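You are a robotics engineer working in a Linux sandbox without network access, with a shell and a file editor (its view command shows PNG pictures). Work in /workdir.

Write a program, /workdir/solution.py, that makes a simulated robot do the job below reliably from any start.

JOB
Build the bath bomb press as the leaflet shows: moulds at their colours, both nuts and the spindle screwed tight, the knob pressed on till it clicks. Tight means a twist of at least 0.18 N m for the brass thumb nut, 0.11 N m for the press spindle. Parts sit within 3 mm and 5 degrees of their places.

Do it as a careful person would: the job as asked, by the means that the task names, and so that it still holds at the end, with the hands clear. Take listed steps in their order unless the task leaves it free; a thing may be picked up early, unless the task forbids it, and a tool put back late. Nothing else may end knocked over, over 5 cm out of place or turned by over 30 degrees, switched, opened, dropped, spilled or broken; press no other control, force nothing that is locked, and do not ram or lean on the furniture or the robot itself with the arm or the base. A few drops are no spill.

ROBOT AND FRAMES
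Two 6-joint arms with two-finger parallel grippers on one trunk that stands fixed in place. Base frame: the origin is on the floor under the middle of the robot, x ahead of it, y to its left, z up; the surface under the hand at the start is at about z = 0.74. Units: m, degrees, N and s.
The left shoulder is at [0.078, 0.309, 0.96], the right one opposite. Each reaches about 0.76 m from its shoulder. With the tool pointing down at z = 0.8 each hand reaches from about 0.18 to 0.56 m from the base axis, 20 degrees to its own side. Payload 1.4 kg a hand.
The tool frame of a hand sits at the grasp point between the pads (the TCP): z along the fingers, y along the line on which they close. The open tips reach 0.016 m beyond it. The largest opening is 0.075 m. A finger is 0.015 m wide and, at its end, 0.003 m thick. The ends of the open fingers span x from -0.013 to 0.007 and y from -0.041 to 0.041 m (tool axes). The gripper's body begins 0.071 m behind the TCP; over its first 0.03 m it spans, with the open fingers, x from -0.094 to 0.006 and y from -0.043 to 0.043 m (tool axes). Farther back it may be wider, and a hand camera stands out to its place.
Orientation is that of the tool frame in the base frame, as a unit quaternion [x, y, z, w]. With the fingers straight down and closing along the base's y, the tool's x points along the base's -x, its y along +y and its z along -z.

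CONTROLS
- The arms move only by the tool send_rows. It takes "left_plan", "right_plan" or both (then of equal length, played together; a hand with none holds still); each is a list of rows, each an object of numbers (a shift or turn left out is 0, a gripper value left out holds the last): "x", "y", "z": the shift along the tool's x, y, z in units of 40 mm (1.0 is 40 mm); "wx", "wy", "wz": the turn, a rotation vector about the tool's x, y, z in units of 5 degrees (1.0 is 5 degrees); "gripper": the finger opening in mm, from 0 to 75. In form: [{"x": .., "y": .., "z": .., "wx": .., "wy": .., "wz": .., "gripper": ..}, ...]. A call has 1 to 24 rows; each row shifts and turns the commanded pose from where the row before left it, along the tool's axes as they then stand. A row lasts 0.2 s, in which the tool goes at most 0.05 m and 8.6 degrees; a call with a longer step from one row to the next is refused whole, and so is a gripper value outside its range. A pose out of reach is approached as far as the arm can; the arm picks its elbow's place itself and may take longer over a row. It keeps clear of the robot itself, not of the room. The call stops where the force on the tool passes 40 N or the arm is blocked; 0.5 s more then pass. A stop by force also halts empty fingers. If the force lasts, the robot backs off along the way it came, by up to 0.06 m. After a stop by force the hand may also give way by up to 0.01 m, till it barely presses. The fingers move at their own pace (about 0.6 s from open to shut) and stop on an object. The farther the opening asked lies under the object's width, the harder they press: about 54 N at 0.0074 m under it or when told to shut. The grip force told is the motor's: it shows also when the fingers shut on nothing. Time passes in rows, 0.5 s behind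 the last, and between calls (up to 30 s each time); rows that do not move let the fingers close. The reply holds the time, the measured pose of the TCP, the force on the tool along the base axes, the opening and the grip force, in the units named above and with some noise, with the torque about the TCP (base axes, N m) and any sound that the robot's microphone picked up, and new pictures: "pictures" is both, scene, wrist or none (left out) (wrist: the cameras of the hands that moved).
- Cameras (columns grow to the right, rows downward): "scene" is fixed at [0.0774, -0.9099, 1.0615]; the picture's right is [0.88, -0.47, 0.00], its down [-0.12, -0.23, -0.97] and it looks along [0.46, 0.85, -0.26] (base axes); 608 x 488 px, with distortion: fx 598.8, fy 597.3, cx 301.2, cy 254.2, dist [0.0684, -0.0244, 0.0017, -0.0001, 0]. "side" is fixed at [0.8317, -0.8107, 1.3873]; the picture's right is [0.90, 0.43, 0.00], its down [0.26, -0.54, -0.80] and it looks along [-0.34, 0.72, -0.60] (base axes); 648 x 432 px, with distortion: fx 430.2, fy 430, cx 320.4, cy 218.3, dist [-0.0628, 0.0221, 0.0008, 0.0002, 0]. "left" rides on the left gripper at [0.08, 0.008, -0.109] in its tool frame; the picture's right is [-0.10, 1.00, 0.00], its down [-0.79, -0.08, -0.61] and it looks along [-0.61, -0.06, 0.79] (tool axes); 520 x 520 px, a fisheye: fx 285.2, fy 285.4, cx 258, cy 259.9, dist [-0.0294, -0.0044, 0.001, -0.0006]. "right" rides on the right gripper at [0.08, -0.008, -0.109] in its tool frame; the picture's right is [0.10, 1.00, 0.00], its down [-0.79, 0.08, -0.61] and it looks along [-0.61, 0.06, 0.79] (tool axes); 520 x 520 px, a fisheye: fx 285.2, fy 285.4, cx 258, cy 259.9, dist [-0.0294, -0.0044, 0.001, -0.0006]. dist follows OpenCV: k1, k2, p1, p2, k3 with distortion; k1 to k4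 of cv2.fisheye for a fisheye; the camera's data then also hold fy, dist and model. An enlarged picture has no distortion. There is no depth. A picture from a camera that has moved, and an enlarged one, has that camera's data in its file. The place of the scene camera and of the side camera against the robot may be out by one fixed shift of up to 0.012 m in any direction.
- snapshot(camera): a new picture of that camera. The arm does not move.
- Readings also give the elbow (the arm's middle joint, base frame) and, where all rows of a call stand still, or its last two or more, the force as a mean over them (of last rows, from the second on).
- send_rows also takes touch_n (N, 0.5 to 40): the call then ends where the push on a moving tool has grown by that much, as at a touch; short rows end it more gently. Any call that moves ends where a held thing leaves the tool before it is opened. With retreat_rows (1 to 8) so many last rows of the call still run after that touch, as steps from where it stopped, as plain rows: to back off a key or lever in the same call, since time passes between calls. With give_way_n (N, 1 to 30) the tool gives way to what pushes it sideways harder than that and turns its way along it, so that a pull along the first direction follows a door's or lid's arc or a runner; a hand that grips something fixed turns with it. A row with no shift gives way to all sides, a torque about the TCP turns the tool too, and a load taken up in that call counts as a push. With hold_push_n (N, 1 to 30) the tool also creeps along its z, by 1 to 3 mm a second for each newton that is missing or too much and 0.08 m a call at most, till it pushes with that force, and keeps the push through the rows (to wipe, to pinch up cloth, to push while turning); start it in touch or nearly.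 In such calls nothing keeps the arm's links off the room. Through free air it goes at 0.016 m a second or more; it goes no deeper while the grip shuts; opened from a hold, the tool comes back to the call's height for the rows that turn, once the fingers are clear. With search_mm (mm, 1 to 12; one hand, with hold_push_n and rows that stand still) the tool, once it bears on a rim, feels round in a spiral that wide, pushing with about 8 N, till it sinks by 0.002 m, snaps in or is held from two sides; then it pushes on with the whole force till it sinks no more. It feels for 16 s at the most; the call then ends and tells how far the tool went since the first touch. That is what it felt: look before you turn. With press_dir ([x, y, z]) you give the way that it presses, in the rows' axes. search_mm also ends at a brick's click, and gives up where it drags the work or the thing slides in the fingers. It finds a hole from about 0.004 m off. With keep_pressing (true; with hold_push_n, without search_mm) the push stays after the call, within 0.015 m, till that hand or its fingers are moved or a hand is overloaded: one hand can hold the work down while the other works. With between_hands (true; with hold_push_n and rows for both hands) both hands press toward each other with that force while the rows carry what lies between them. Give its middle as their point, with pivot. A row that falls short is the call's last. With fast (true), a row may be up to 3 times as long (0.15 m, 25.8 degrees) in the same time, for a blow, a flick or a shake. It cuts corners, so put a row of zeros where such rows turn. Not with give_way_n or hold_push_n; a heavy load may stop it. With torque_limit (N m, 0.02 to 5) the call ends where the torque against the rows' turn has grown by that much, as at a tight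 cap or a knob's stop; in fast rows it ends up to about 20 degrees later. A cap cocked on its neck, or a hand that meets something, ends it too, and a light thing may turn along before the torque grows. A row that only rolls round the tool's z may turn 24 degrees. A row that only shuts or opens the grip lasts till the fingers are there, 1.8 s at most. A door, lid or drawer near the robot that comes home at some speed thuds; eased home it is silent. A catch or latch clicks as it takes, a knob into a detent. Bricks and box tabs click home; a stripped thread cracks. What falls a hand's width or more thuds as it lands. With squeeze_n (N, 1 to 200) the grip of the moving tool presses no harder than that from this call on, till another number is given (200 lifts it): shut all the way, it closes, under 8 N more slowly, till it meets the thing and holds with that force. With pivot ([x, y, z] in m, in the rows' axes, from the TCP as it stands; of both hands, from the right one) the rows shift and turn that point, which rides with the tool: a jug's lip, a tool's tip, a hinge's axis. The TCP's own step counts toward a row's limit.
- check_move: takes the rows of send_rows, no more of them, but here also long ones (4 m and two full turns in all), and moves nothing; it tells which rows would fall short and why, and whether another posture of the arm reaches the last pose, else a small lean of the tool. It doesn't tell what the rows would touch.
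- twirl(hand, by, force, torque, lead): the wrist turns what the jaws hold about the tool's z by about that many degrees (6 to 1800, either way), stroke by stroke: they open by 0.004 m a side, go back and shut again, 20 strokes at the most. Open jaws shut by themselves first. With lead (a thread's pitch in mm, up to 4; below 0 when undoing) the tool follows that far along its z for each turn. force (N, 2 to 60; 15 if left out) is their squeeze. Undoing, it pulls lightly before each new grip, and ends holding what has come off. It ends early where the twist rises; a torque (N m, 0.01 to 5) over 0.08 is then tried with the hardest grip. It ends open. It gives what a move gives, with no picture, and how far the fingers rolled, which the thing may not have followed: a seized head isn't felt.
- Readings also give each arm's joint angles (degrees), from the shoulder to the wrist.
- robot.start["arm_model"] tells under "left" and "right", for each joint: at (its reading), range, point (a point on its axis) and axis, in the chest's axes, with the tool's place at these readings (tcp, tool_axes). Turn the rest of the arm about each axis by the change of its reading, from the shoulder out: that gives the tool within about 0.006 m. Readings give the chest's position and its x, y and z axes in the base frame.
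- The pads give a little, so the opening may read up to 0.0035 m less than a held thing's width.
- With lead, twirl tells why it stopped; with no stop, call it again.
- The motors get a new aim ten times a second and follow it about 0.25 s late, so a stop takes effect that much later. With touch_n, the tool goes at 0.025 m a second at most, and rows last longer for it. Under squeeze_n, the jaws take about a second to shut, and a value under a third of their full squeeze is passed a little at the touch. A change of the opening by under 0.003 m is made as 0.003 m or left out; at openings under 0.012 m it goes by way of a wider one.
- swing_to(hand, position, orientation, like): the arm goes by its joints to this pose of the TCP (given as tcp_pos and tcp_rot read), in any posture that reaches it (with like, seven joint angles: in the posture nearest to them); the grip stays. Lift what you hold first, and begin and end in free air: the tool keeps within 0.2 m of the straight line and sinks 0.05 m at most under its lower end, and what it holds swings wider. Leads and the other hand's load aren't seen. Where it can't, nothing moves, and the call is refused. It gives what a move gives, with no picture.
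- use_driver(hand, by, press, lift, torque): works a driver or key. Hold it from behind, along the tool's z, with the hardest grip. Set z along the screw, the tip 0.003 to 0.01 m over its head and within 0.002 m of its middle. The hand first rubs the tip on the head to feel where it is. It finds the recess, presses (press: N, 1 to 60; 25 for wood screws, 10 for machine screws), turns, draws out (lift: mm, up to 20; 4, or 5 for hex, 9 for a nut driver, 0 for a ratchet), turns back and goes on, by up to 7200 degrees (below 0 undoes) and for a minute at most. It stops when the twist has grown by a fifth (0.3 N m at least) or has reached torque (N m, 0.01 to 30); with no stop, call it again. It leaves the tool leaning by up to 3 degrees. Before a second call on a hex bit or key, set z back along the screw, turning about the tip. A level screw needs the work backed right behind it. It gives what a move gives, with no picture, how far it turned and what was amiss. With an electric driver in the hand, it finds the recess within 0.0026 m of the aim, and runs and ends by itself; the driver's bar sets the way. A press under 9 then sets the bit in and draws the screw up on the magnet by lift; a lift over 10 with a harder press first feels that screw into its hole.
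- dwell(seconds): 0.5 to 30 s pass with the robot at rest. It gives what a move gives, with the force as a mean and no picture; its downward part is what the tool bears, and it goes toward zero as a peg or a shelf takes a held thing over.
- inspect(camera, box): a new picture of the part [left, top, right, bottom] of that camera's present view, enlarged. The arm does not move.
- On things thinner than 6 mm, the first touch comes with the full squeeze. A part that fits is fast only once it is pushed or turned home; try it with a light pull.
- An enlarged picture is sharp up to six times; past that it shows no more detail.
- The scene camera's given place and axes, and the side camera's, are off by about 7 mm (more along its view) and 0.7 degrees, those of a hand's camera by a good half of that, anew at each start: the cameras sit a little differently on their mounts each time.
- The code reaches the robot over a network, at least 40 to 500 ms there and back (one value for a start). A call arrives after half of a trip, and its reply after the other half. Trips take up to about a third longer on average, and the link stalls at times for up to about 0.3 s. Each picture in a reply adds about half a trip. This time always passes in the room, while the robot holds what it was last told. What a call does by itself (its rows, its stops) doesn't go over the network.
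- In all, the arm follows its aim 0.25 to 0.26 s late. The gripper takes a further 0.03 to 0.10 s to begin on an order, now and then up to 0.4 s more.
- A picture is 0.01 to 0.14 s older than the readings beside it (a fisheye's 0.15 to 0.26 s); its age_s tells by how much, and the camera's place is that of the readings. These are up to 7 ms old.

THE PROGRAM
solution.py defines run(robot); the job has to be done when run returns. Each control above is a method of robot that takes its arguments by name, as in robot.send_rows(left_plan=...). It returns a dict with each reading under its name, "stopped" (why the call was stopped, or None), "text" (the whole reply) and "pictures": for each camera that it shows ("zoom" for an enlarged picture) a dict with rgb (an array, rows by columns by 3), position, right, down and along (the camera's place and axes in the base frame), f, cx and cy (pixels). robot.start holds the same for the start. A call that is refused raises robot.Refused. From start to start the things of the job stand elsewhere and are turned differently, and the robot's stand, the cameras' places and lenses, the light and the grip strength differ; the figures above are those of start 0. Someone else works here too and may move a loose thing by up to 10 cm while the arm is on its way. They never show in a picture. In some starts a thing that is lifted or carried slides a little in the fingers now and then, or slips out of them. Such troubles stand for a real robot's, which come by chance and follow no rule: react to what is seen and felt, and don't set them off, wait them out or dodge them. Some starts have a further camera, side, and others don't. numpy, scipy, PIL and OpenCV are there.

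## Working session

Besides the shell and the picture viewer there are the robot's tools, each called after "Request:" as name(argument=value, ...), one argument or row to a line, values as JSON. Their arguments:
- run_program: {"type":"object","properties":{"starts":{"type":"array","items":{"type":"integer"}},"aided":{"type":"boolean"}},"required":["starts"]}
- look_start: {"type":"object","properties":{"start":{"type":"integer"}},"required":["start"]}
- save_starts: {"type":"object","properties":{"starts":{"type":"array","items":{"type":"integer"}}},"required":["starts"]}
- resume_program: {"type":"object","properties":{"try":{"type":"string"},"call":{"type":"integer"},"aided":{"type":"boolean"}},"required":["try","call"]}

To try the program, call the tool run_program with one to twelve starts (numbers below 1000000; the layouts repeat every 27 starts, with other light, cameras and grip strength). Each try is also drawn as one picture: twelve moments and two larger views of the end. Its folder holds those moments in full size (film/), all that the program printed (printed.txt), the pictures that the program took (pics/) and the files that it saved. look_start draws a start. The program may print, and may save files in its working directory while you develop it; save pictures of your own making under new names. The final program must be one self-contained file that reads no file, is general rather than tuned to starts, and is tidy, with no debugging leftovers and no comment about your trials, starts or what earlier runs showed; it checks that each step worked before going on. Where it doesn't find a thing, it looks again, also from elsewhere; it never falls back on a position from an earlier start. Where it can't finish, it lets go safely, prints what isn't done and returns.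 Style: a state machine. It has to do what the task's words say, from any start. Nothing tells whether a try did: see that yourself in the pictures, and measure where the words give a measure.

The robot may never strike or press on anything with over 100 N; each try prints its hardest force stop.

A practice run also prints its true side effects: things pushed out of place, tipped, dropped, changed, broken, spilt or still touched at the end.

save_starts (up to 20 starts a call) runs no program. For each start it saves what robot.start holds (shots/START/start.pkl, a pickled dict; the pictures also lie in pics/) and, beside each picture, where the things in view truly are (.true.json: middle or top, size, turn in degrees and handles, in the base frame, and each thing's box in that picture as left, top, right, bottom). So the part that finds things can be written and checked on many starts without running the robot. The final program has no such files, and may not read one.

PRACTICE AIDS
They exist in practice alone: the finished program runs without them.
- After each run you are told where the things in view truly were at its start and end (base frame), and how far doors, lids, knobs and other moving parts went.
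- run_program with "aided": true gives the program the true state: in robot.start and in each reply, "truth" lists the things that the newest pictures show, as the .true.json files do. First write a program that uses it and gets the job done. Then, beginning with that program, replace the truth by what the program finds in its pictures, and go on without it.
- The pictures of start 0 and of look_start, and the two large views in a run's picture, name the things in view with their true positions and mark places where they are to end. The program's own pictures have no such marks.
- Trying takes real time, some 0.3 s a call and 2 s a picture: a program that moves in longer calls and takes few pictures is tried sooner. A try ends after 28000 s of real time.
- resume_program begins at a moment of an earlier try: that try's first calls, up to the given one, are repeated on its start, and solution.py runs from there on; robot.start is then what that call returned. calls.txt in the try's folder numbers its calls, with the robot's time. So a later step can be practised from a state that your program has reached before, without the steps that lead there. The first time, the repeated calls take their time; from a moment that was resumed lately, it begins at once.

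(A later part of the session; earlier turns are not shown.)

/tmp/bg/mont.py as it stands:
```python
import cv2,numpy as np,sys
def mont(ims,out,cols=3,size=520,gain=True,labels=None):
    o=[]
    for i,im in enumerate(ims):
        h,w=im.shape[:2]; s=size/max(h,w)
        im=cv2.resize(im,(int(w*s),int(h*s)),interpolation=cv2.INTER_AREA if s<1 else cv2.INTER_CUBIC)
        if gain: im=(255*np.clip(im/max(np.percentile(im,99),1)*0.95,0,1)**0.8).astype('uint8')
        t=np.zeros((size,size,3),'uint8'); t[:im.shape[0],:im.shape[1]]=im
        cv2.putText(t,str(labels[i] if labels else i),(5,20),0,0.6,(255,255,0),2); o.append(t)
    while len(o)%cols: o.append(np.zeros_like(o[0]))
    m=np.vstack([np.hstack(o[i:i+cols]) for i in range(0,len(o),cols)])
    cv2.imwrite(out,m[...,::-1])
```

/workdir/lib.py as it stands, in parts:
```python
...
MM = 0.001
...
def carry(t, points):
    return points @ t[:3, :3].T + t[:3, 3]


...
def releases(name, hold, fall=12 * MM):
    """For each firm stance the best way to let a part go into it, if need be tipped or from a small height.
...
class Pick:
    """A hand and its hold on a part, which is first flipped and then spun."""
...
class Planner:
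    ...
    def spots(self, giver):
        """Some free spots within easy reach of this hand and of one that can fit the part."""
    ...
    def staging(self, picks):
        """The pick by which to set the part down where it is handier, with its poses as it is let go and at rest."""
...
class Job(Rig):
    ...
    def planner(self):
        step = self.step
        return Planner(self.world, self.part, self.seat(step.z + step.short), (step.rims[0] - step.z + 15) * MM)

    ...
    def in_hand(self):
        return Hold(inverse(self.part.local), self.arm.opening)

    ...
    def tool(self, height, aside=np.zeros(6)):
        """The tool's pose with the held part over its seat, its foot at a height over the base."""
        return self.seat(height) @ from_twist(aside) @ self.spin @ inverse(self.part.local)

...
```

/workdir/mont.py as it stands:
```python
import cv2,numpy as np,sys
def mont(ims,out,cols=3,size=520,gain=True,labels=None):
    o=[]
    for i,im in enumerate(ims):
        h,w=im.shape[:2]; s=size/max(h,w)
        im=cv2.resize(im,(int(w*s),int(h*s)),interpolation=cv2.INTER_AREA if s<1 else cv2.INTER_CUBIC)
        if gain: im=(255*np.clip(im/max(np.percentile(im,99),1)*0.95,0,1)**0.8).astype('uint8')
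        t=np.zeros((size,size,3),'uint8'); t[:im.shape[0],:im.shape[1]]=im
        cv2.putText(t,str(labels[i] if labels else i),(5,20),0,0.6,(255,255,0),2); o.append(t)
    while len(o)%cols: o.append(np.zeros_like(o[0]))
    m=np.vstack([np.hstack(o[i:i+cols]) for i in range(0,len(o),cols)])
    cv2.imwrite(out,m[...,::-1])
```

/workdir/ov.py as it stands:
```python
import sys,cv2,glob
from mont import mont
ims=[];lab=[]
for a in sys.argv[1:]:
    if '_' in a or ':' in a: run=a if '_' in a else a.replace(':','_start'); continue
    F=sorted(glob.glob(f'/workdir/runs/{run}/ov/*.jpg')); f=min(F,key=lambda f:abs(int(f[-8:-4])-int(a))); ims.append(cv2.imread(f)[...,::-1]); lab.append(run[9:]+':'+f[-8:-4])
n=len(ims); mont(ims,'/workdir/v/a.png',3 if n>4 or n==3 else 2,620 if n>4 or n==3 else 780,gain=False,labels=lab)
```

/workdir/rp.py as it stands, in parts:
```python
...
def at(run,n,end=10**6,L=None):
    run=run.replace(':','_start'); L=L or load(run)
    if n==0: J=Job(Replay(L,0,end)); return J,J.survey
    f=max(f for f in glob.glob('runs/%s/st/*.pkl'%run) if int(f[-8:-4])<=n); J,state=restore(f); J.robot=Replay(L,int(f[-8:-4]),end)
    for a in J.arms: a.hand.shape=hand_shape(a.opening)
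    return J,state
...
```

View /workdir/v/a.png

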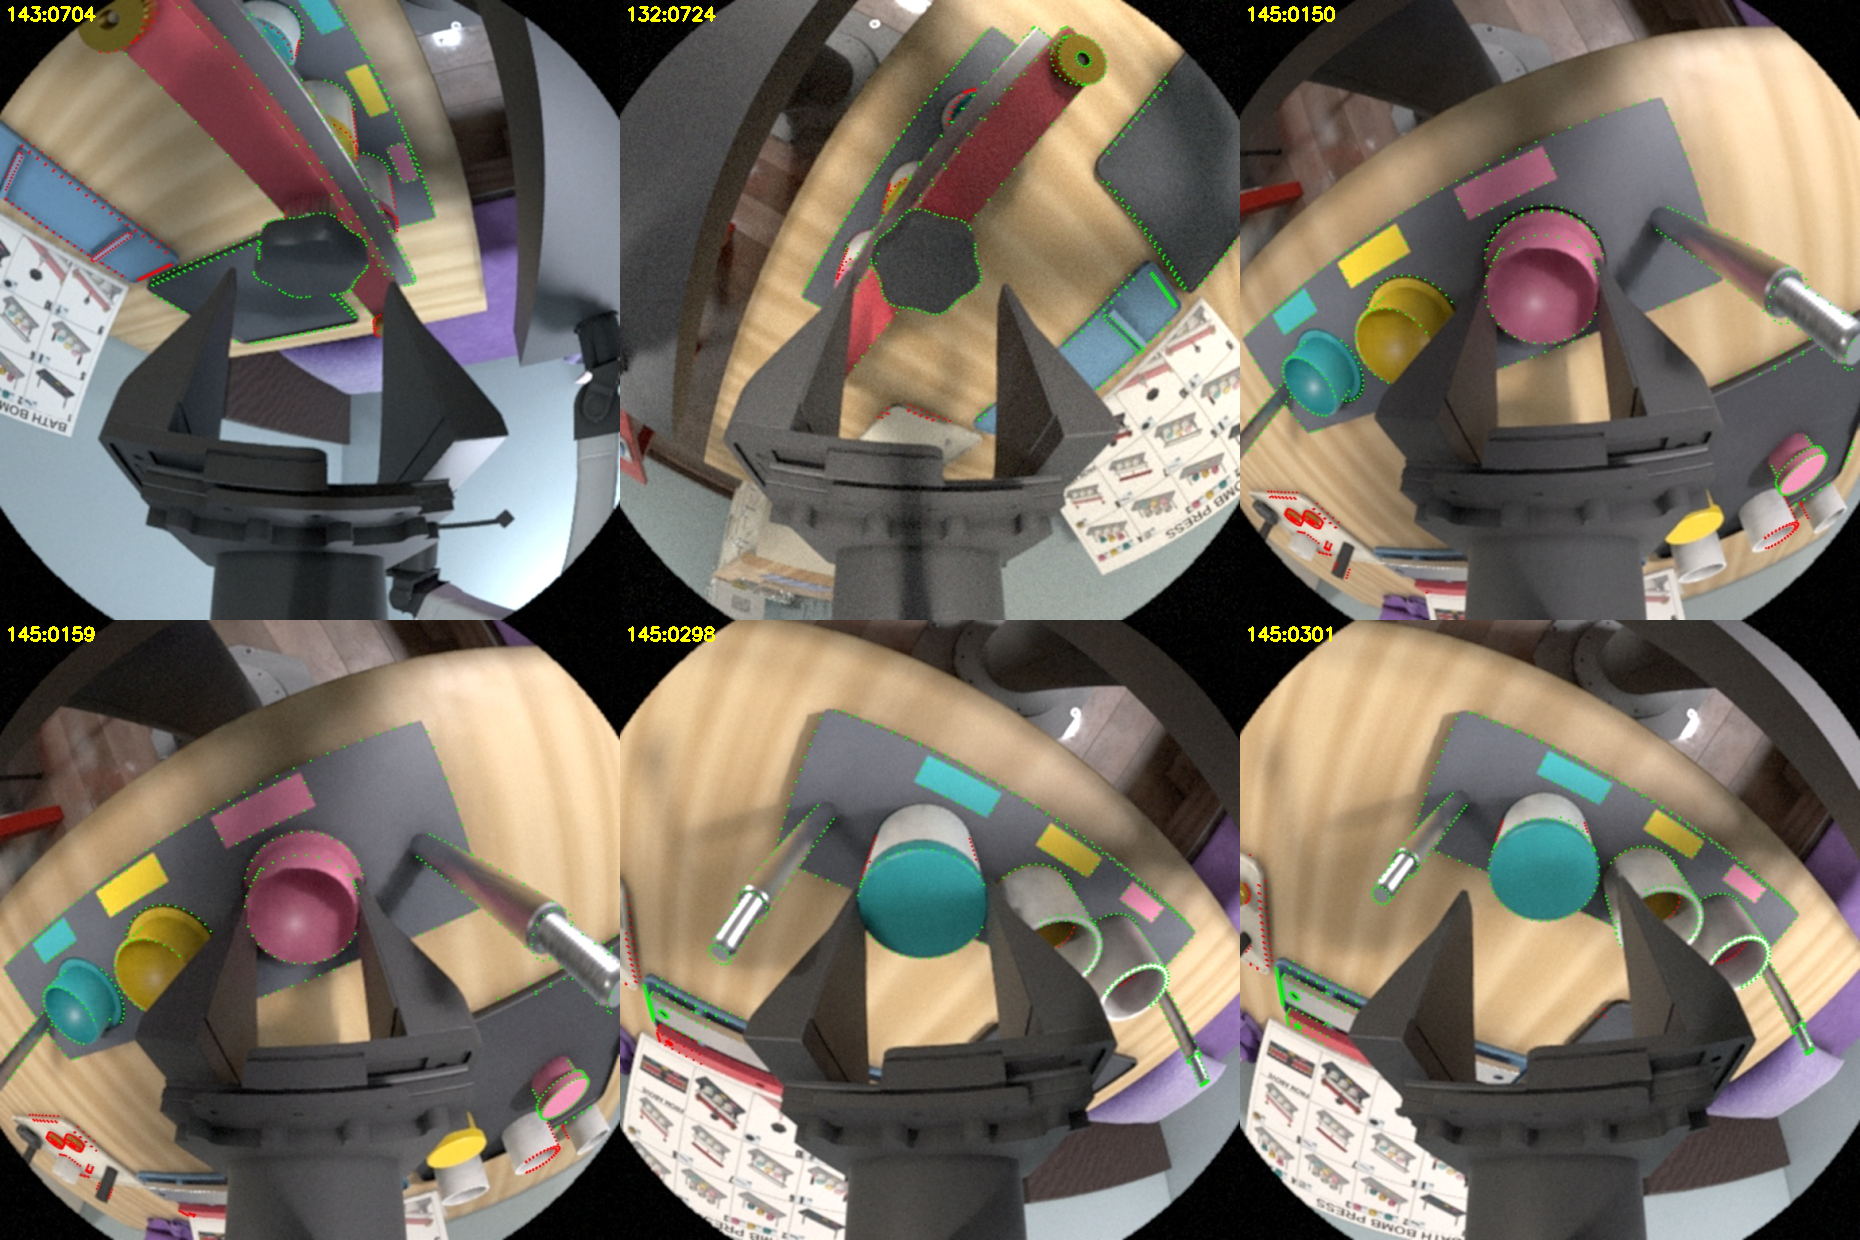

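Request:
run_program(
  starts=[163,146,147,150],
)

```text
start 163: the program ran to its end; ended at 1964 s after 917 calls; force stops 0; side effects: none; picture: runs/032_start163/film.png
truly, at the start (base frame, m): press base middle [0.475, -0.128, 0.81], turned -96.0 degrees; pink lower mould middle [0.442, 0.117, 0.759], turned -89.0 degrees; mould sleeve middle [0.704, 0.197, 0.766], turned 93.0 degrees; pink upper mould middle [0.524, 0.203, 0.762], turned -89.0 degrees; yellow lower mould middle [0.438, 0.285, 0.759], turned -89.0 degrees; mould sleeve middle [0.608, 0.205, 0.77], turned -89.0 degrees; yellow upper mould middle [0.526, 0.119, 0.762], turned -89.0 degrees; teal lower mould middle [0.44, 0.201, 0.759], turned -89.0 degrees; mould sleeve middle [0.61, 0.121, 0.77], turned -89.0 degrees; teal upper mould middle [0.509, 0.356, 0.758], turned -11.0 degrees; wide press plate middle [0.59, -0.12, 0.761], turned -90.0 degrees; red head bar middle [0.696, -0.164, 0.755], turned -90.0 degrees; stop tube middle [0.56, -0.35, 0.775], turned -90.0 degrees; stop tube middle [0.618, -0.425, 0.771], turned -163.0 degrees; brass thumb nut middle [0.48, -0.345, 0.751], turned -90.0 degrees; brass thumb nut middle [0.48, -0.405, 0.751], turned -90.0 degrees
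truly, at the end (base frame, m): press base middle [0.299, 0.0, 0.81], turned -90.0 degrees; pink lower mould middle [0.305, 0.079, 0.769], turned -130.0 degrees; mould sleeve middle [0.305, 0.079, 0.786], turned -46.0 degrees; pink upper mould middle [0.305, 0.079, 0.804], turned -175.0 degrees; yellow lower mould middle [0.305, -0.001, 0.769], turned -168.0 degrees; mould sleeve middle [0.305, -0.001, 0.786], turned -136.0 degrees; yellow upper mould middle [0.304, 0.0, 0.804], turned -24.0 degrees; teal lower mould middle [0.305, -0.078, 0.769], turned 72.0 degrees; mould sleeve middle [0.305, -0.078, 0.786], turned -139.0 degrees; teal upper mould middle [0.305, -0.079, 0.804], turned -106.0 degrees; wide press plate middle [0.305, -0.001, 0.828], turned -91.0 degrees; red head bar middle [0.306, 0.0, 0.862], turned 90.0 degrees; stop tube middle [0.304, -0.137, 0.791], turned -44.0 degrees; stop tube middle [0.306, 0.137, 0.791], turned -79.0 degrees; brass thumb nut middle [0.304, -0.137, 0.877], turned 6.0 degrees; brass thumb nut middle [0.306, 0.137, 0.877], turned -1.0 degrees
The press is built.
4030 s real, 1964 s; 78 base: the base is not where it was put; 106 teal lower mould: the left hand is held up; 176 teal lower mould: the teal lower mould does not go in; 463 plate: a part has slipped out of the fingers; 539 bar: the bar is not where it was; 550 bar: the bar is not where it was; 553 bar: there is nowhere to set down the bar

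start 146: the program ran to its end; ended at 1379 s after 696 calls; force stops 0; side effects: none; picture: runs/032_start146/film.png
truly, at the start (base frame, m): press base middle [0.489, -0.113, 0.81], turned -88.0 degrees; pink lower mould middle [0.443, 0.122, 0.759], turned -88.0 degrees; mould sleeve middle [0.705, 0.314, 0.766], turned 64.0 degrees; pink upper mould middle [0.524, 0.208, 0.762], turned -88.0 degrees; yellow lower mould middle [0.438, 0.29, 0.759], turned -88.0 degrees; mould sleeve middle [0.608, 0.211, 0.77], turned -88.0 degrees; yellow upper mould middle [0.527, 0.124, 0.762], turned -88.0 degrees; teal lower mould middle [0.44, 0.206, 0.759], turned -88.0 degrees; mould sleeve middle [0.611, 0.127, 0.77], turned -88.0 degrees; teal upper mould middle [0.522, 0.292, 0.762], turned -88.0 degrees; wide press plate middle [0.59, -0.12, 0.761], turned -90.0 degrees; red head bar middle [0.657, -0.12, 0.763], turned -90.0 degrees; stop tube middle [0.563, -0.362, 0.775], turned -90.0 degrees; stop tube middle [0.561, -0.615, 0.771], turned -4.0 degrees; brass thumb nut middle [0.483, -0.357, 0.751], turned -90.0 degrees; brass thumb nut middle [0.483, -0.417, 0.751], turned -90.0 degrees
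truly, at the end (base frame, m): press base middle [0.288, 0.001, 0.81], turned -90.0 degrees; mould sleeve middle [0.293, 0.08, 0.786], turned -92.0 degrees; pink upper mould middle [0.294, 0.08, 0.804], turned -169.0 degrees; yellow lower mould middle [0.293, 0.001, 0.769], turned 129.0 degrees; mould sleeve middle [0.293, 0.0, 0.786], turned 177.0 degrees; yellow upper mould middle [0.293, -0.001, 0.804], turned 148.0 degrees; teal lower mould middle [0.294, -0.078, 0.769], turned -54.0 degrees; mould sleeve middle [0.294, -0.077, 0.786], turned -167.0 degrees; teal upper mould middle [0.294, -0.078, 0.804], turned -76.0 degrees; wide press plate middle [0.293, 0.001, 0.828], turned 90.0 degrees; red head bar middle [0.294, 0.001, 0.862], turned 90.0 degrees; stop tube middle [0.293, -0.136, 0.791], turned -38.0 degrees; stop tube middle [0.294, 0.138, 0.791], turned 111.0 degrees; brass thumb nut middle [0.294, -0.136, 0.877], turned 28.0 degrees; brass thumb nut middle [0.293, 0.138, 0.877], turned -169.0 degrees; press spindle middle [0.294, 0.001, 0.865], turned -84.0 degrees
The press is built.
3029 s real, 1379 s; 89 pink lower mould: the pink lower mould is not where it was

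start 147: the program ran to its end; ended at 1342 s after 719 calls; force stops 0; side effects: none; picture: runs/032_start147/film.png
truly, at the start (base frame, m): press base middle [0.48, -0.059, 0.81], turned -91.0 degrees; pink lower mould middle [0.461, 0.166, 0.759], turned -90.0 degrees; mould sleeve middle [0.705, 0.411, 0.766], turned 72.0 degrees; pink upper mould middle [0.545, 0.25, 0.762], turned -90.0 degrees; yellow lower mould middle [0.461, 0.334, 0.759], turned -90.0 degrees; mould sleeve middle [0.629, 0.25, 0.77], turned -90.0 degrees; yellow upper mould middle [0.545, 0.166, 0.762], turned -90.0 degrees; teal lower mould middle [0.461, 0.25, 0.759], turned -90.0 degrees; mould sleeve middle [0.629, 0.166, 0.77], turned -90.0 degrees; teal upper mould middle [0.545, 0.334, 0.762], turned -90.0 degrees; wide press plate middle [0.59, -0.07, 0.761], turned -90.0 degrees; red head bar middle [0.657, -0.07, 0.763], turned -90.0 degrees; stop tube middle [0.56, -0.3, 0.775], turned -90.0 degrees; stop tube middle [0.573, -0.378, 0.775], turned -57.0 degrees; brass thumb nut middle [0.48, -0.295, 0.751], turned -90.0 degrees; brass thumb nut middle [0.48, -0.355, 0.751], turned -90.0 degrees
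truly, at the end (base frame, m): press base middle [0.291, -0.002, 0.81], turned -90.0 degrees; pink lower mould middle [0.297, 0.077, 0.769], turned -153.0 degrees; mould sleeve middle [0.297, 0.077, 0.786], turned -72.0 degrees; pink upper mould middle [0.297, 0.076, 0.804], turned -62.0 degrees; yellow lower mould middle [0.297, -0.003, 0.769], turned -150.0 degrees; mould sleeve middle [0.296, -0.003, 0.786], turned -140.0 degrees; yellow upper mould middle [0.296, -0.003, 0.804], turned 146.0 degrees; teal lower mould middle [0.297, -0.08, 0.769], turned -76.0 degrees; mould sleeve middle [0.297, -0.08, 0.786], turned -166.0 degrees; teal upper mould middle [0.296, -0.081, 0.804], turned -11.0 degrees; wide press plate middle [0.297, -0.001, 0.828], turned -90.0 degrees; red head bar middle [0.297, -0.001, 0.862], turned 90.0 degrees; stop tube middle [0.297, -0.139, 0.791], turned 98.0 degrees; stop tube middle [0.297, 0.136, 0.791], turned 26.0 degrees; brass thumb nut middle [0.297, -0.139, 0.877], turned 18.0 degrees; brass thumb nut middle [0.298, 0.135, 0.877], turned 121.0 degrees
The press is built.
3041 s real, 1342 s;

start 150: the program ran to its end; ended at 1290 s after 665 calls; force stops 0; side effects: none; picture: runs/032_start150/film.png
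truly, at the start (base frame, m): press base middle [0.465, -0.114, 0.81], turned -91.0 degrees; pink lower mould middle [0.461, 0.116, 0.759], turned -90.0 degrees; mould sleeve middle [0.547, 0.276, 0.77], turned -113.0 degrees; pink upper mould middle [0.545, 0.2, 0.762], turned -90.0 degrees; yellow lower mould middle [0.461, 0.284, 0.759], turned -90.0 degrees; mould sleeve middle [0.629, 0.2, 0.77], turned -90.0 degrees; yellow upper mould middle [0.549, 0.105, 0.762], turned 129.0 degrees; teal lower mould middle [0.461, 0.2, 0.759], turned -90.0 degrees; mould sleeve middle [0.629, 0.116, 0.77], turned -90.0 degrees; teal upper mould middle [0.524, 0.368, 0.758], turned 124.0 degrees; wide press plate middle [0.59, -0.12, 0.761], turned -90.0 degrees; red head bar middle [0.657, -0.12, 0.763], turned -90.0 degrees; stop tube middle [0.56, -0.35, 0.775], turned -90.0 degrees; stop tube middle [0.494, -0.602, 0.771], turned 12.0 degrees; brass thumb nut middle [0.48, -0.345, 0.751], turned -90.0 degrees; brass thumb nut middle [0.48, -0.405, 0.751], turned -90.0 degrees
truly, at the end (base frame, m): press base middle [0.291, 0.003, 0.81], turned -89.0 degrees; pink lower mould middle [0.296, 0.081, 0.769], turned -53.0 degrees; mould sleeve middle [0.297, 0.002, 0.786], turned -122.0 degrees; pink upper mould middle [0.296, 0.082, 0.804], turned -38.0 degrees; yellow lower mould middle [0.297, 0.002, 0.769], turned 149.0 degrees; mould sleeve middle [0.297, 0.082, 0.786], turned -173.0 degrees; yellow upper mould middle [0.297, 0.003, 0.804], turned -157.0 degrees; teal lower mould middle [0.298, -0.075, 0.769], turned -50.0 degrees; mould sleeve middle [0.298, -0.075, 0.786], turned -173.0 degrees; teal upper mould middle [0.299, -0.076, 0.804], turned 177.0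 degrees; wide press plate middle [0.297, 0.003, 0.828], turned 91.0 degrees; red head bar middle [0.298, 0.003, 0.862], turned 91.0 degrees; stop tube middle [0.299, -0.134, 0.791], turned 112.0 degrees; stop tube middle [0.295, 0.14, 0.791], turned 112.0 degrees; brass thumb nut middle [0.3, -0.134, 0.877], turned 36.0 degrees; brass thumb nut middle [0.295, 0.14, 0.877], turned 122.0 degrees
The press is built.
2951 s real, 1290 s;
```

```bash
cd /workdir; awk '($1>=62 && $1<=112) || ($1>=528 && $1<=585)' runs/032_start163/notes.txt | grep -v "route" | cut -c1-150; for s in 163 146 147 150; do echo == $s; grep -E "twist|pressed.*snap|== (reseat) (nut|spindle|knob)|== tighten" runs/032_start$s/notes.txt | awk '{ if ($3=="twist") {last=$0; n++} else { if (last) print last; last=""; if ($3!="==") print } }' | cut -c1-140; done; grep -n "pink lower" runs/032_start146/notes.txt | head -30
```

```text
  62  258     look r base:0.80
  64  265     look l base:0.87
  66  267     look l base:0.84
  67  267     look r base:0.83
  69  270   shifted base [-0.74 -1.39  0.17  0.03  0.07 -0.04] 0.76 0.88
  69  270     look l base:0.88
  70  270     look r base:0.77
  71  272 == move_base base right
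  73  278   stopped: stopped in row 15 (right hand): the held thing left the tool; the commanded pose is now the measured one
  77  282     look l base:0.20
  78  282     look r base:0.22
  78  282 TROUBLE the base is not where it was put
  78  282 == recover base right
  81  286   shifted base [47.73  6.02 -0.89 -0.27 -0.39 18.62] 0.18 0.72
  81  286     look l base:0.72
  82  286     look r base:0.81 blue :0.66
  82  286 == choose base right
  82  286 == check_base base right
  82  286   base [ 346.55 -113.65  758.8 ] 20.49953457311346
  82  286 == grasp_base base right
  82  286   post left 2.5
  82  286   post right 2.5
  84  292     look l base:0.84
  86  295     look r base:0.84
  88  298     look l base:0.85
  89  298     look r base:0.84
  91  300   shifted base [-1.34 -0.55  0.25 -0.06  0.2  -0.14] 0.75 0.88
  91  300     look l base:0.88
  92  300     look r base:0.79
  93  302 == move_base base right
 100  315     look l base:0.86
 101  315     look r base:0.79
 101  315 == choose base right
 101  315 == check_base base right
 101  315   base [304.65  -0.47 758.81] -0.23016664994458969
 101  315 == choose base right
 101  315   sits [135.14 280.39 -11.02] 0.5
 101  315 == plan teal lower mould right
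 101  315   plan left True 1.45 0.05 [ 0.09  0.   -1.  ] [440.63 201.37 742.83] [ 0.01 -0.01  1.  ]
 101  315 == grasp teal lower mould left
 104  325     look l tlow:0.79 black:0.69
 104  325   at grasp [ -3.03  -2.76 -53.79   0.42  -0.63  -0.08]
 106  329 TROUBLE the left hand is held up
 106  329 == recover teal lower mould left
 109  332   shifted teal lower mould [-0.03 -0.33 -0.68  1.14  1.21 -0.01] 0.79 0.9
 109  332     look l base:0.64 tlow:0.90 black:0.75
 109  332 == choose teal lower mould left
 109  332   sits [134.21 280.   -11.05] 2.4
 109  332 == plan teal lower mould left
 109  332   plan left True 1.45 0.05 [ 0.09  0.   -1.  ] [440.27 201.18 742.47] [ 0.03 -0.03  1.  ]
 109  332 == grasp teal lower mould left
 111  340     look l tlow:0.76 black:0.51
 111  340   at grasp [ -0.19  -2.27 -49.41   0.42   0.02   0.05]
 530 1058   set down [1.35 0.99 0.01 0.1  0.05 0.31]
 533 1060     look r bar:0.99
 533 1060 == choose bar right
 533 1060   sits [ 102.39 -118.95  -99.01] [ 103.03 -118.94 -101.61] 90.0
 533 1060 == plan bar right
 533 1060   plan right False 0.68 0.57 [ 0.02 -1.   -0.09] [ 393.4  -119.5   753.65] [ 1. -0. -0.]
 533 1060 == grasp bar right
 535 1091   shifted bar [  1.06 -21.24  -2.96  -0.31   5.25  -0.31] 0.57 0.79
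 535 1091   shifted blue tray [-10.14  -7.78   0.55   0.2   -0.2    0.38] 0.46 0.67
 535 1091     look r bar:0.79 blue :0.67
 535 1091   at grasp [-20.08   2.52 -56.42   5.23  -0.4    1.07]
 537 1093   shifted bar [  1.74 -18.58  -1.09   0.12   4.19  -0.09] 0.44 0.8
 537 1093     look r bar:0.80
 537 1093   at grasp [-17.11   4.83 -31.54   3.76   0.18   0.62]
 539 1096     look r bar:0.48
 539 1096 TROUBLE the bar is not where it was
 539 1096 == recover bar right
 542 1100   shifted bar [ 3.18 34.99 -0.08  0.19  0.04  0.59] 0.68 0.94
 542 1100     look r base:0.73 bar:0.94 blue :0.70
 542 1100 == choose bar right
 542 1100   sits [  97.06 -122.33 -106.42] [  98.59 -122.3  -109.94] 80.6
 542 1100 == plan bar right
 542 1100   plan right False 0.22 0.57 [ 0.02 -1.   -0.09] [ 388.44 -123.05  747.94] [ 0.99  0.   -0.17]
 542 1100 == grasp bar right
 544 1113   shifted bar [ 2.52  0.03 -1.   -0.33 -1.05 -1.05] 0.89 0.98
 544 1113     look r bar:0.98 blue :0.62
 544 1113   at grasp [  2.47  -2.2  -53.99  -0.46  -1.04   0.01]
 546 1116     look r bar:0.97
 546 1116   at grasp [ -9.75   3.07 -29.23   4.41  -0.65   1.14]
 548 1118   shifted bar [  1.34 -40.53  -1.93   0.09   4.84  -0.26] 0.43 0.84
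 548 1118     look r bar:0.84
 548 1118   at grasp [-39.83   2.98 -39.23   4.96  -0.57   0.76]
 550 1121     look r bar:0.24
 550 1121 TROUBLE the bar is not where it was
 550 1121 == recover bar right
 553 1125   shifted bar [-0.06 48.91  0.93 -0.09 -1.07  0.76] 0.49 0.8
 553 1125     look r base:0.69 bar:0.80 blue :0.73
 553 1125 == choose bar right
 553 1125   sits [  92.12 -125.76 -114.87] [  95.76 -125.73 -114.1 ] 72.8
 553 1125 == plan bar right
 553 1125   lost bar [ 384.86 -126.56  743.55]
 553 1125 TROUBLE there is nowhere to set down the bar
 553 1125 == recover bar right
 555 1143 == choose bar right
 555 1143 == search bar right
 558 1151     look r 
 561 1158     look r 
 561 1158   found bar 0.79 [ 394.33 -120.75  752.79] [1.   0.   0.09]
 561 1158   unsure
 561 1158 == choose bar right
 561 1158   sits [  88.94 -120.08 -100.49] [  91.01 -120.07 -101.57] 84.6
 561 1158 == plan bar right
 561 1158   plan right False 0.37 1.13 [-0.07 -0.91 -0.42] [ 394.33 -120.75  752.79] [1.   0.   0.09]
 561 1158 == grasp bar right
 563 1192     look r base:0.47 blue :0.60 bar:0.67
 563 1192   at grasp [ -0.63   1.03 -55.72   2.     0.4   -0.51]
 565 1194   shifted bar [ 0.61  3.62 -1.56 -0.27  1.18  0.17] 0.58 0.79
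 565 1194     look r bar:0.79
 565 1194   at grasp [  3.67  -0.72 -28.47   1.36   0.08  -0.04]
 567 1196     look r bar:0.84
 567 1196   at grasp [ 0.45  0.21  1.43 -0.17 -0.04  0.08]
 567 1196 == lift bar right
 568 1198   took bar 13.9
 570 1200   shifted bar [-2.14 -0.8  -0.12  0.1  -0.16  0.11] 0.7 0.79
 570 1200     look r bar:0.79
 570 1200   in hand [  1.7   -4.14  -1.   -25.11   0.08   4.46]
 570 1200 == set_down bar right
 570 1200   stage [ 393. -120.  755.] [1. 0. 0.] [1. 0. 0.]
 572 1204     look r bar:0.96
 575 1209   set down [ 2.41 -0.42  1.26  0.32 -0.32  0.01]
 578 1212     look r bar:0.97
 578 1212 == choose bar right
 578 1212   sits [  89.8  -118.68 -100.31] [  90.29 -118.68 -101.04] 89.8
 578 1212 == plan bar right
 578 1212   plan right False 0.66 0.57 [ 0.02 -1.   -0.09] [ 394.42 -119.36  753.07] [ 1. -0. -0.]
 578 1212 == grasp bar right
 580 1238     look r blue :0.64 bar:0.70
 580 1238   at grasp [ -0.16  -1.83 -52.21   0.13  -0.11   0.14]
 582 1240     look r bar:0.74
 582 1240   at grasp [  0.6   -0.12 -27.81  -0.37   0.15  -0.23]
 584 1242     look r base:0.48 bar:0.74
 584 1242   at grasp [ 0.1   1.16  1.98 -0.06 -0.08 -0.26]
== 163
 722 1542    twist 25 0.38 -68.0
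 808 1731    twist 13 0.42 -61.2
 882 1899    twist 9 0.43 -19.3
 911 1949    pressed 0.049 19.4 snap
== 146
 500  930    twist 11 0.39 -10.9
 586 1150    twist 10 0.35 -18.2
 658 1309    twist 16 0.44 -20.1
 690 1366    pressed 0.049 19.5 snap
== 147
 501  904    twist 13 0.33 113.3
 512  920    twist 6 0.42 -74.3
 602 1112    twist 15 0.38 104.2
 680 1278    twist 12 0.42 -33.0
 714 1333    pressed 0.042 16.2 snap
== 150
 475  888    twist 17 0.39 109.0
 559 1075    twist 13 0.33 -71.4
 627 1226    twist 6 0.32 -32.1
 659 1277    pressed 0.042 14.5 snap
16:  18   28   found pink lower mould 0.82 [442.48 121.82 741.82] [ 0.01 -0.01  1.  ]
141:  87  181 == plan pink lower mould left
143:  87  181 == grasp pink lower mould left
146:  89  187 TROUBLE the pink lower mould is not where it was
147:  89  187 == recover pink lower mould left
149:  92  190   lost pink lower mould [442.35 122.19 743.33]
150:  92  190 == choose pink lower mould left
151:  92  190 == search pink lower mould left
156:  96  202   found pink lower mould 0.79 [447.19 194.67 741.52] [0. 0. 1.]
158:  96  202 == choose pink lower mould left
160:  96  202 == plan pink lower mould left
162:  96  202 == grasp pink lower mould left
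170: 102  214 == lift pink lower mould left
171: 103  216   took pink lower mould 43.4
174: 105  218 == bring pink lower mould left
177: 107  224 == enter pink lower mould left
184: 111  228 == lower pink lower mould left
187: 113  229 == release pink lower mould left
190: 116  232 == tick_off pink lower mould left
192: 116  232 == choose pink lower mould left
```

```bash
cd /workdir && awk '($1>=505 && $1<=533) || ($1>=584 && $1<=640)' runs/032_start163/notes.txt | grep -v "route\|align" | cut -c1-150; ./py ov.py 032:163 533 535 537 539 546 548
```

```text
 505 1015   shifted plate [-0.18  1.63 -0.18 -1.66 -0.1   0.08] 0.43 0.96
 505 1015     look r plate:0.96
 506 1015     look l base:0.81
 506 1015   swivelled [ -0.58  -0.93 -12.5   -1.34  -0.2    0.14]
 506 1015 == lower plate right
 508 1018     look r base:0.81 plate:0.90
 509 1018     look l base:0.78
 509 1018   seated [-0.4  -1.    4.41  0.32  0.25 -0.08]
 509 1018 == release plate right
 512 1022     look r base:0.82 plate:0.93
 513 1022     look l base:0.77 plate:0.93
 513 1022   sits [-0.08 -0.92  0.8 ] [-0.35 -0.91 -0.48] 0.4
 513 1022 == tick_off plate right
 513 1022   ticked [-0.21 -0.75 63.09]
 513 1022 == choose plate right
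 513 1022   sits [ 385.23 -162.81  -97.35] [ 387.01 -162.8   -97.64] 87.1
 513 1022 == plan bar right
 513 1022   plan right False -1.63 1.89 [ 0.07 -0.91  0.42] [ 690.82 -164.17  755.18] [1.   0.   0.05]
 513 1022 == grasp bar right
 516 1037   shifted blue tray [-0.11 -9.5   0.16  0.15  0.1   0.02] 0.44 0.64
 516 1037     look r base:0.48 bar:0.78 blue :0.64
 516 1037   at grasp [  0.6   -3.28 -51.46   0.65   0.1    0.44]
 518 1040     look r base:0.49 bar:0.75
 518 1040   at grasp [ -1.46   0.03 -27.75   0.22  -0.16  -0.13]
 520 1042   shifted bar [ 0.04  0.86  1.27 -0.02  0.36 -0.06] 0.82 0.92
 520 1042     look r bar:0.92
 520 1042   at grasp [ 1.19 -0.11 -3.33  0.62 -0.25 -0.16]
 522 1044     look r bar:0.95
 522 1044   at grasp [ 0.45  0.09 -1.02  0.54  0.4   0.01]
 522 1044 == lift bar right
 523 1046   took bar 13.6
 525 1047     look r base:0.46 bar:0.94
 525 1047   in hand [-0.76  5.15  5.8  25.05  0.17 -4.29]
 525 1047 == set_down bar right
 525 1047   stage [ 393. -120.  755.] [1. 0. 0.] [1. 0. 0.]
 527 1053   shifted bar [-0.49  0.6   0.06  0.27  0.39  1.92] 0.83 0.94
 527 1053     look r bar:0.94
 530 1058   set down [1.35 0.99 0.01 0.1  0.05 0.31]
 533 1060     look r bar:0.99
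 533 1060 == choose bar right
 533 1060   sits [ 102.39 -118.95  -99.01] [ 103.03 -118.94 -101.61] 90.0
 533 1060 == plan bar right
 533 1060   plan right False 0.68 0.57 [ 0.02 -1.   -0.09] [ 393.4  -119.5   753.65] [ 1. -0. -0.]
 533 1060 == grasp bar right
 584 1242     look r base:0.48 bar:0.74
 584 1242   at grasp [ 0.1   1.16  1.98 -0.06 -0.08 -0.26]
 586 1244     look r bar:0.78
 586 1244   at grasp [-0.25 -1.05 -2.66 -0.23 -0.2   0.07]
 586 1244 == lift bar right
 587 1246   took bar 13.8
 589 1248     look r bar:0.84
 589 1248   in hand [ 0.74 -1.1   1.39 -4.99 -0.02 -0.59]
 589 1248 == set_down bar right
 589 1248   stage [ 407. -120.  755.] [-1. -0.  0.] [-1. -0.  0.]
 592 1260     look r bar:0.97
 595 1265   set down [ 1.    0.34  0.03  0.16 -0.06  0.32]
 598 1267     look r bar:0.99
 598 1267 == choose bar right
 598 1267   sits [ 102.63 -119.55 -101.98] [ 103.26 -119.55 -100.44] 89.9
 598 1267 == plan bar right
 598 1267   plan right False 0.93 0.57 [ 0. -1. -0.] [ 407.23 -120.34  752.5 ] [-1.  0.  0.]
 598 1267 == grasp bar right
 600 1284   shifted blue tray [ 1.22  9.81 -0.65  0.16 -0.13  0.1 ] 0.59 0.73
 600 1284     look r blue :0.73 bar:0.99
 600 1284   at grasp [  1.14   0.23 -50.99  -0.03  -0.37   0.18]
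 602 1286     look r bar:0.99
 602 1286   at grasp [ -0.31  -0.22 -28.19  -0.05  -0.15   0.21]
 604 1288     look r bar:0.99
 604 1288   at grasp [-0.8  -0.98 -0.64  0.32  0.12 -0.15]
 604 1288 == lift bar right
 605 1290   took bar 13.8
 607 1292     look r bar:1.00
 607 1292   in hand [ 1.1  -0.01 -0.77 -0.03 -0.06  0.13]
 607 1292 == set_down bar right
 607 1292   stage [ 385.11 -360.    752.45] [0.75 0.   0.66] [0. 0. 1.]
 610 1325   shifted bar [0.87 0.34 0.06 0.34 0.04 5.37] 0.73 0.96
 610 1325     look r bar:0.96
 613 1330   set down [ 3.58  4.83  0.57  2.42 -2.    1.76]
 616 1333     look r bar:0.97
 616 1333 == choose bar right
 616 1333   sits [  91.4  -359.63 -114.13] [  76.82 -359.24 -114.21] 0.7
 616 1333 == plan bar right
 616 1333   plan right True 1.02 0.08 [ 0.  0. -1.] [ 387.03 -359.99  739.58] [-0.01  0.    1.  ]
 616 1333 == grasp bar right
 619 1344   shifted blue tray [-0.31 -3.89 -0.    0.03 -0.02  0.3 ] 0.34 0.99
 619 1344     look r blue :0.99 bar:0.97
 619 1344   at grasp [ -0.99   0.34 -52.62  -0.65   0.25  -0.32]
 621 1346     look r bar:0.91
 621 1346   at grasp [  0.1   -1.06 -27.41   0.83  -0.12   0.28]
 623 1348     look r bar:0.88
 623 1348   at grasp [ 0.39  1.15 -0.39 -0.21  0.2  -0.21]
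 623 1348 == lift bar right
 624 1350   took bar 29.8
 626 1352     look r bar:0.95
 626 1352   in hand [-0.38 -0.1  -0.23 -0.37 -0.13  0.18]
 626 1352 == bring bar right
 629 1363     look r base:0.94 bar:0.86
 631 1368     look l base:0.73
 631 1368 == enter bar right
 634 1371   shifted base [ 0.58 -2.2   0.24  0.09  0.03 -0.17] 0.85 0.94
 634 1371     look r base:0.94 bar:0.81
 635 1371     look l base:0.66
 637 1374     look r base:0.96 bar:0.80
 638 1374     look l base:0.73
 638 1374   entered [ -0.16   0.8  -10.71   0.24   0.26   0.09]
 638 1374 == lower bar right
 640 1377     look r base:0.96 bar:0.81
```

View /workdir/v/a.png

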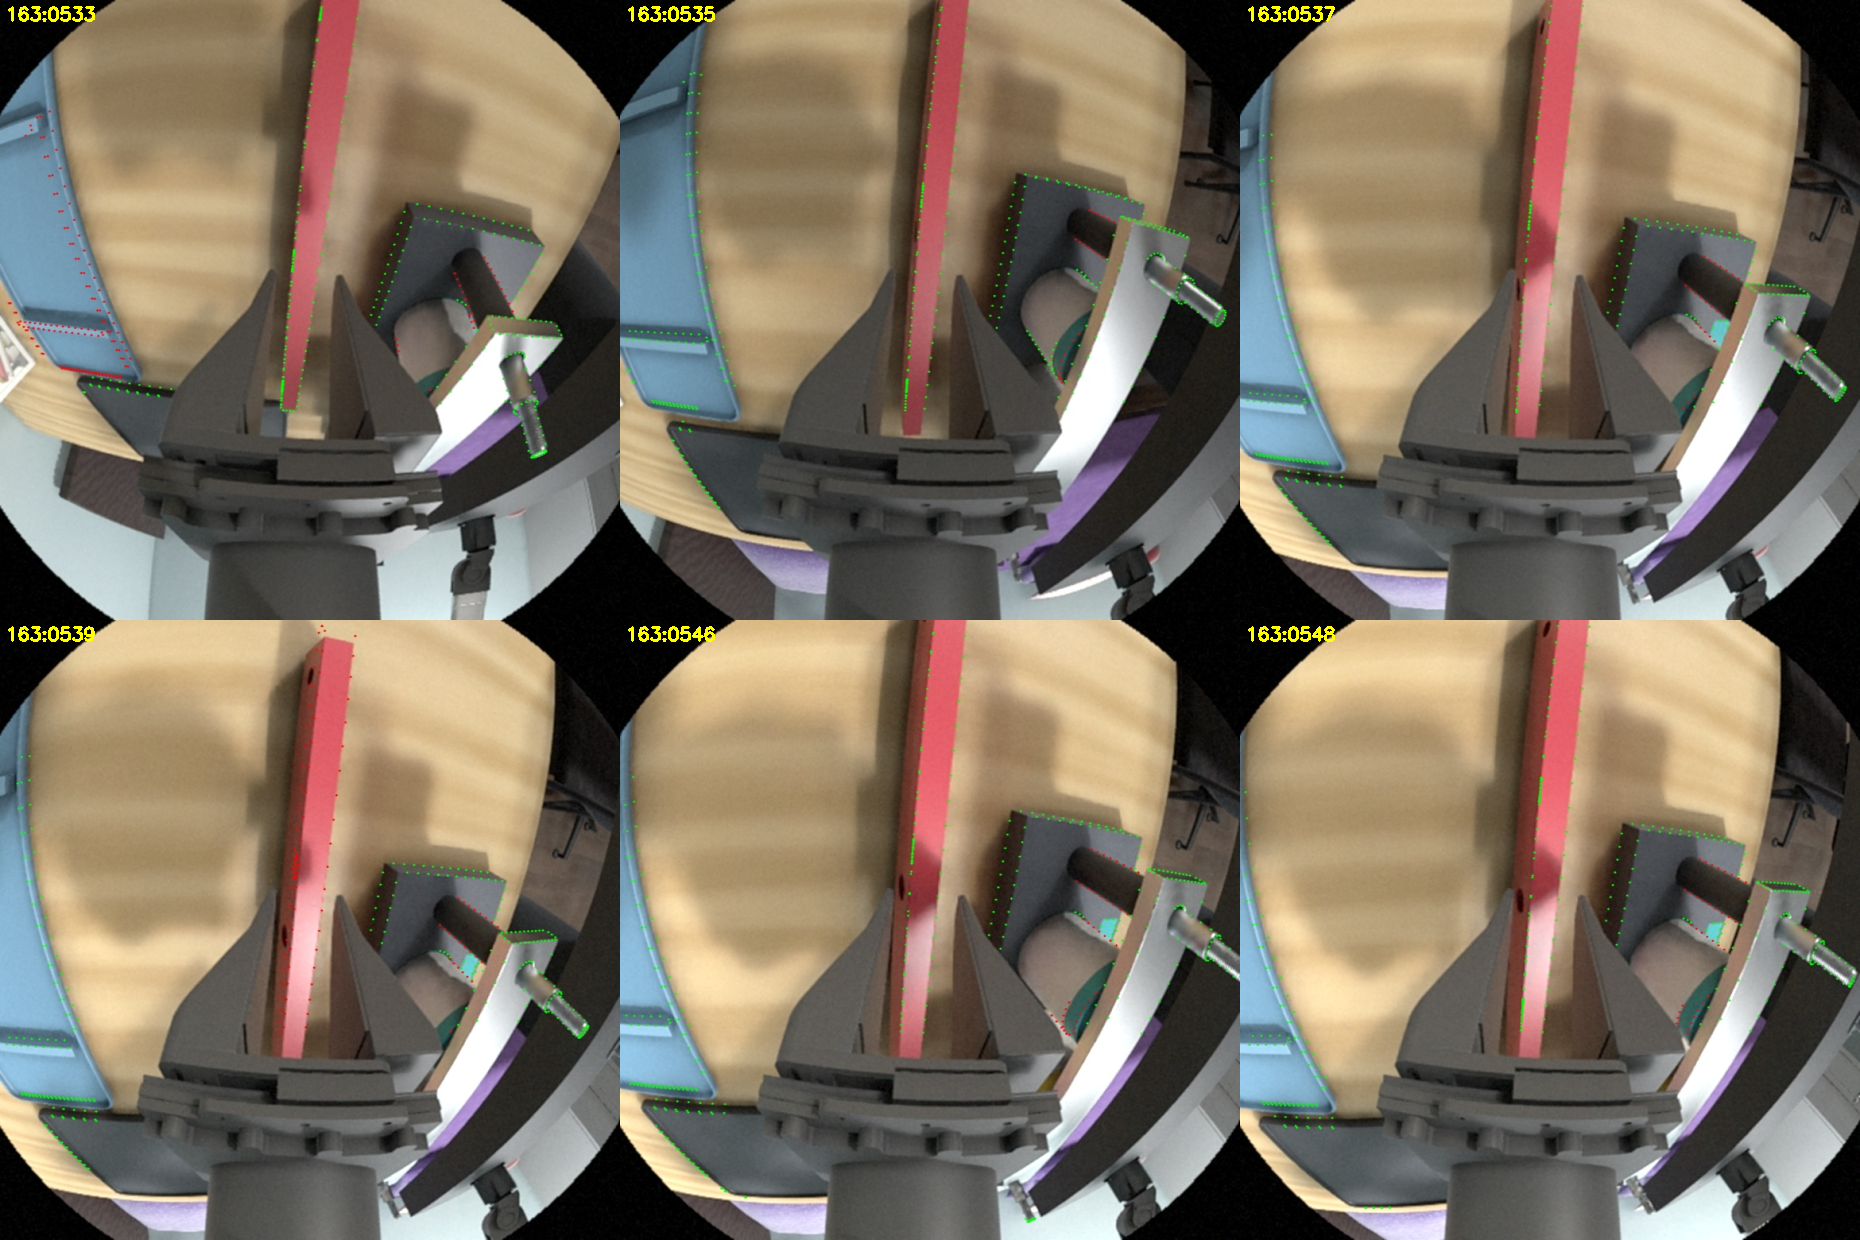

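```bash
cd /workdir && cat > t69.py <<'E'
from rp import *
import sys,time
for a in sys.argv[1:]:
    run,n=a.rsplit(':',1); J,state=at(run,int(n)); t0=time.time(); lib.note=lambda *a:None
    print(a,state.__name__); h=J.in_hand(); print(h.tool[:3,3]/MM, h.tool[:3,2],h.tool[:3,1], h.width)
    for c,t,r in releases('bar',h,60*MM): print('  cost %.2f'%c,t[:3,2],r[:3,2],'low %.1f'%(carry(t,J.part.shape.cloud)[:,2].min()/MM), (t@h.tool)[:3,2])
    P=J.planner(); _,place,rest=P.staging([Pick(0,J.arm,h)]); print('  ->',place[:3,3],place[:3,2],rest[:3,2],'%.0f s'%(time.time()-t0), P.spots(J.arm)[:,:2].tolist())
E
./py t69.py 032:163:525 032:163:570 032:163:589 032:163:607 029:109:434
```

```text
032:163:525 set_down
[-24.15 -21.82   7.24] [ 0.98  0.18 -0.01] [-0.01 -0.   -1.  ] 0.0136
  cost 0.58 [0.54 0.   0.84] [0. 0. 1.] low 0.8 [ 0.83  0.18 -0.54]
  cost 2.00 [1. 0. 0.] [1. 0. 0.] low 0.0 [-0.01  0.18 -0.98]
  -> [ 0.39 -0.12  0.76] [1. 0. 0.] [1. 0. 0.] 1 s [[0.40000000000000013, -0.11999999999999966], [0.3800000000000001, -0.45999999999999996], [0.4600000000000002, -0.11999999999999966], [0.3800000000000001, -0.3599999999999999], [0.3400000000000001, -0.5], [0.3400000000000001, -0.41999999999999993]]
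032:163:570 set_down
[-16.1    0.13   6.98] [0.98 0.18 0.01] [ 0.01 -0.   -1.  ] 0.0139
  cost 0.75 [-0.75  0.    0.66] [0. 0. 1.] low -0.0 [-0.66 -0.18 -0.73]
  cost 2.00 [1. 0. 0.] [1. 0. 0.] low 0.0 [ 0.01  0.18 -0.98]
  -> [ 0.39 -0.12  0.76] [1. 0. 0.] [1. 0. 0.] 1 s [[0.40000000000000013, -0.11999999999999966], [0.3800000000000001, -0.45999999999999996], [0.4600000000000002, -0.11999999999999966], [0.3800000000000001, -0.3599999999999999], [0.3400000000000001, -0.5], [0.3400000000000001, -0.41999999999999993]]
032:163:589 set_down
[-21.86   3.2    7.  ] [ 0.98 -0.17  0.  ] [ 0.   -0.01 -1.  ] 0.0138
  cost 0.75 [-0.75  0.    0.66] [0. 0. 1.] low -0.0 [-0.65  0.17 -0.74]
  cost 2.00 [1. 0. 0.] [1. 0. 0.] low 0.0 [ 0.   -0.17 -0.98]
  -> [ 0.41 -0.12  0.76] [-1. -0.  0.] [-1. -0.  0.] 1 s [[0.40000000000000013, -0.11999999999999966], [0.3800000000000001, -0.45999999999999996], [0.4600000000000002, -0.11999999999999966], [0.3800000000000001, -0.3599999999999999], [0.3400000000000001, -0.5], [0.3400000000000001, -0.41999999999999993]]
032:163:607 set_down
[-19.59   5.39   6.99] [ 0.94 -0.34  0.  ] [-0. -0. -1.] 0.0138
  cost 0.87 [-0.75  0.    0.66] [0. 0. 1.] low 1.2 [-0.62  0.34 -0.71]
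  cost 2.00 [1. 0. 0.] [1. 0. 0.] low 0.0 [ 0.   -0.34 -0.94]
  -> [ 0.39 -0.36  0.75] [0.75 0.   0.66] [0. 0. 1.] 1 s [[0.40000000000000013, -0.11999999999999966], [0.3800000000000001, -0.45999999999999996], [0.4600000000000002, -0.11999999999999966], [0.3800000000000001, -0.3599999999999999], [0.3400000000000001, -0.5], [0.3400000000000001, -0.41999999999999993]]
029:109:434 set_down
[24.15 -3.99  6.68] [-0.98  0.22  0.01] [-0.01  0.01 -1.  ] 0.014
  cost 0.75 [-0.75  0.    0.66] [0. 0. 1.] low 0.0 [-0.65  0.22 -0.72]
  cost 2.00 [1. 0. 0.] [1. 0. 0.] low -0.0 [ 0.01 -0.22 -0.98]
  -> [ 0.47 -0.12  0.75] [0.75 0.   0.66] [0. 0. 1.] 1 s [[0.40000000000000013, -0.11999999999999966], [0.3800000000000001, -0.45999999999999996], [0.4600000000000002, -0.11999999999999966], [0.3800000000000001, -0.33999999999999986], [0.3800000000000001, -0.3999999999999999], [0.3400000000000001, -0.5]]
```

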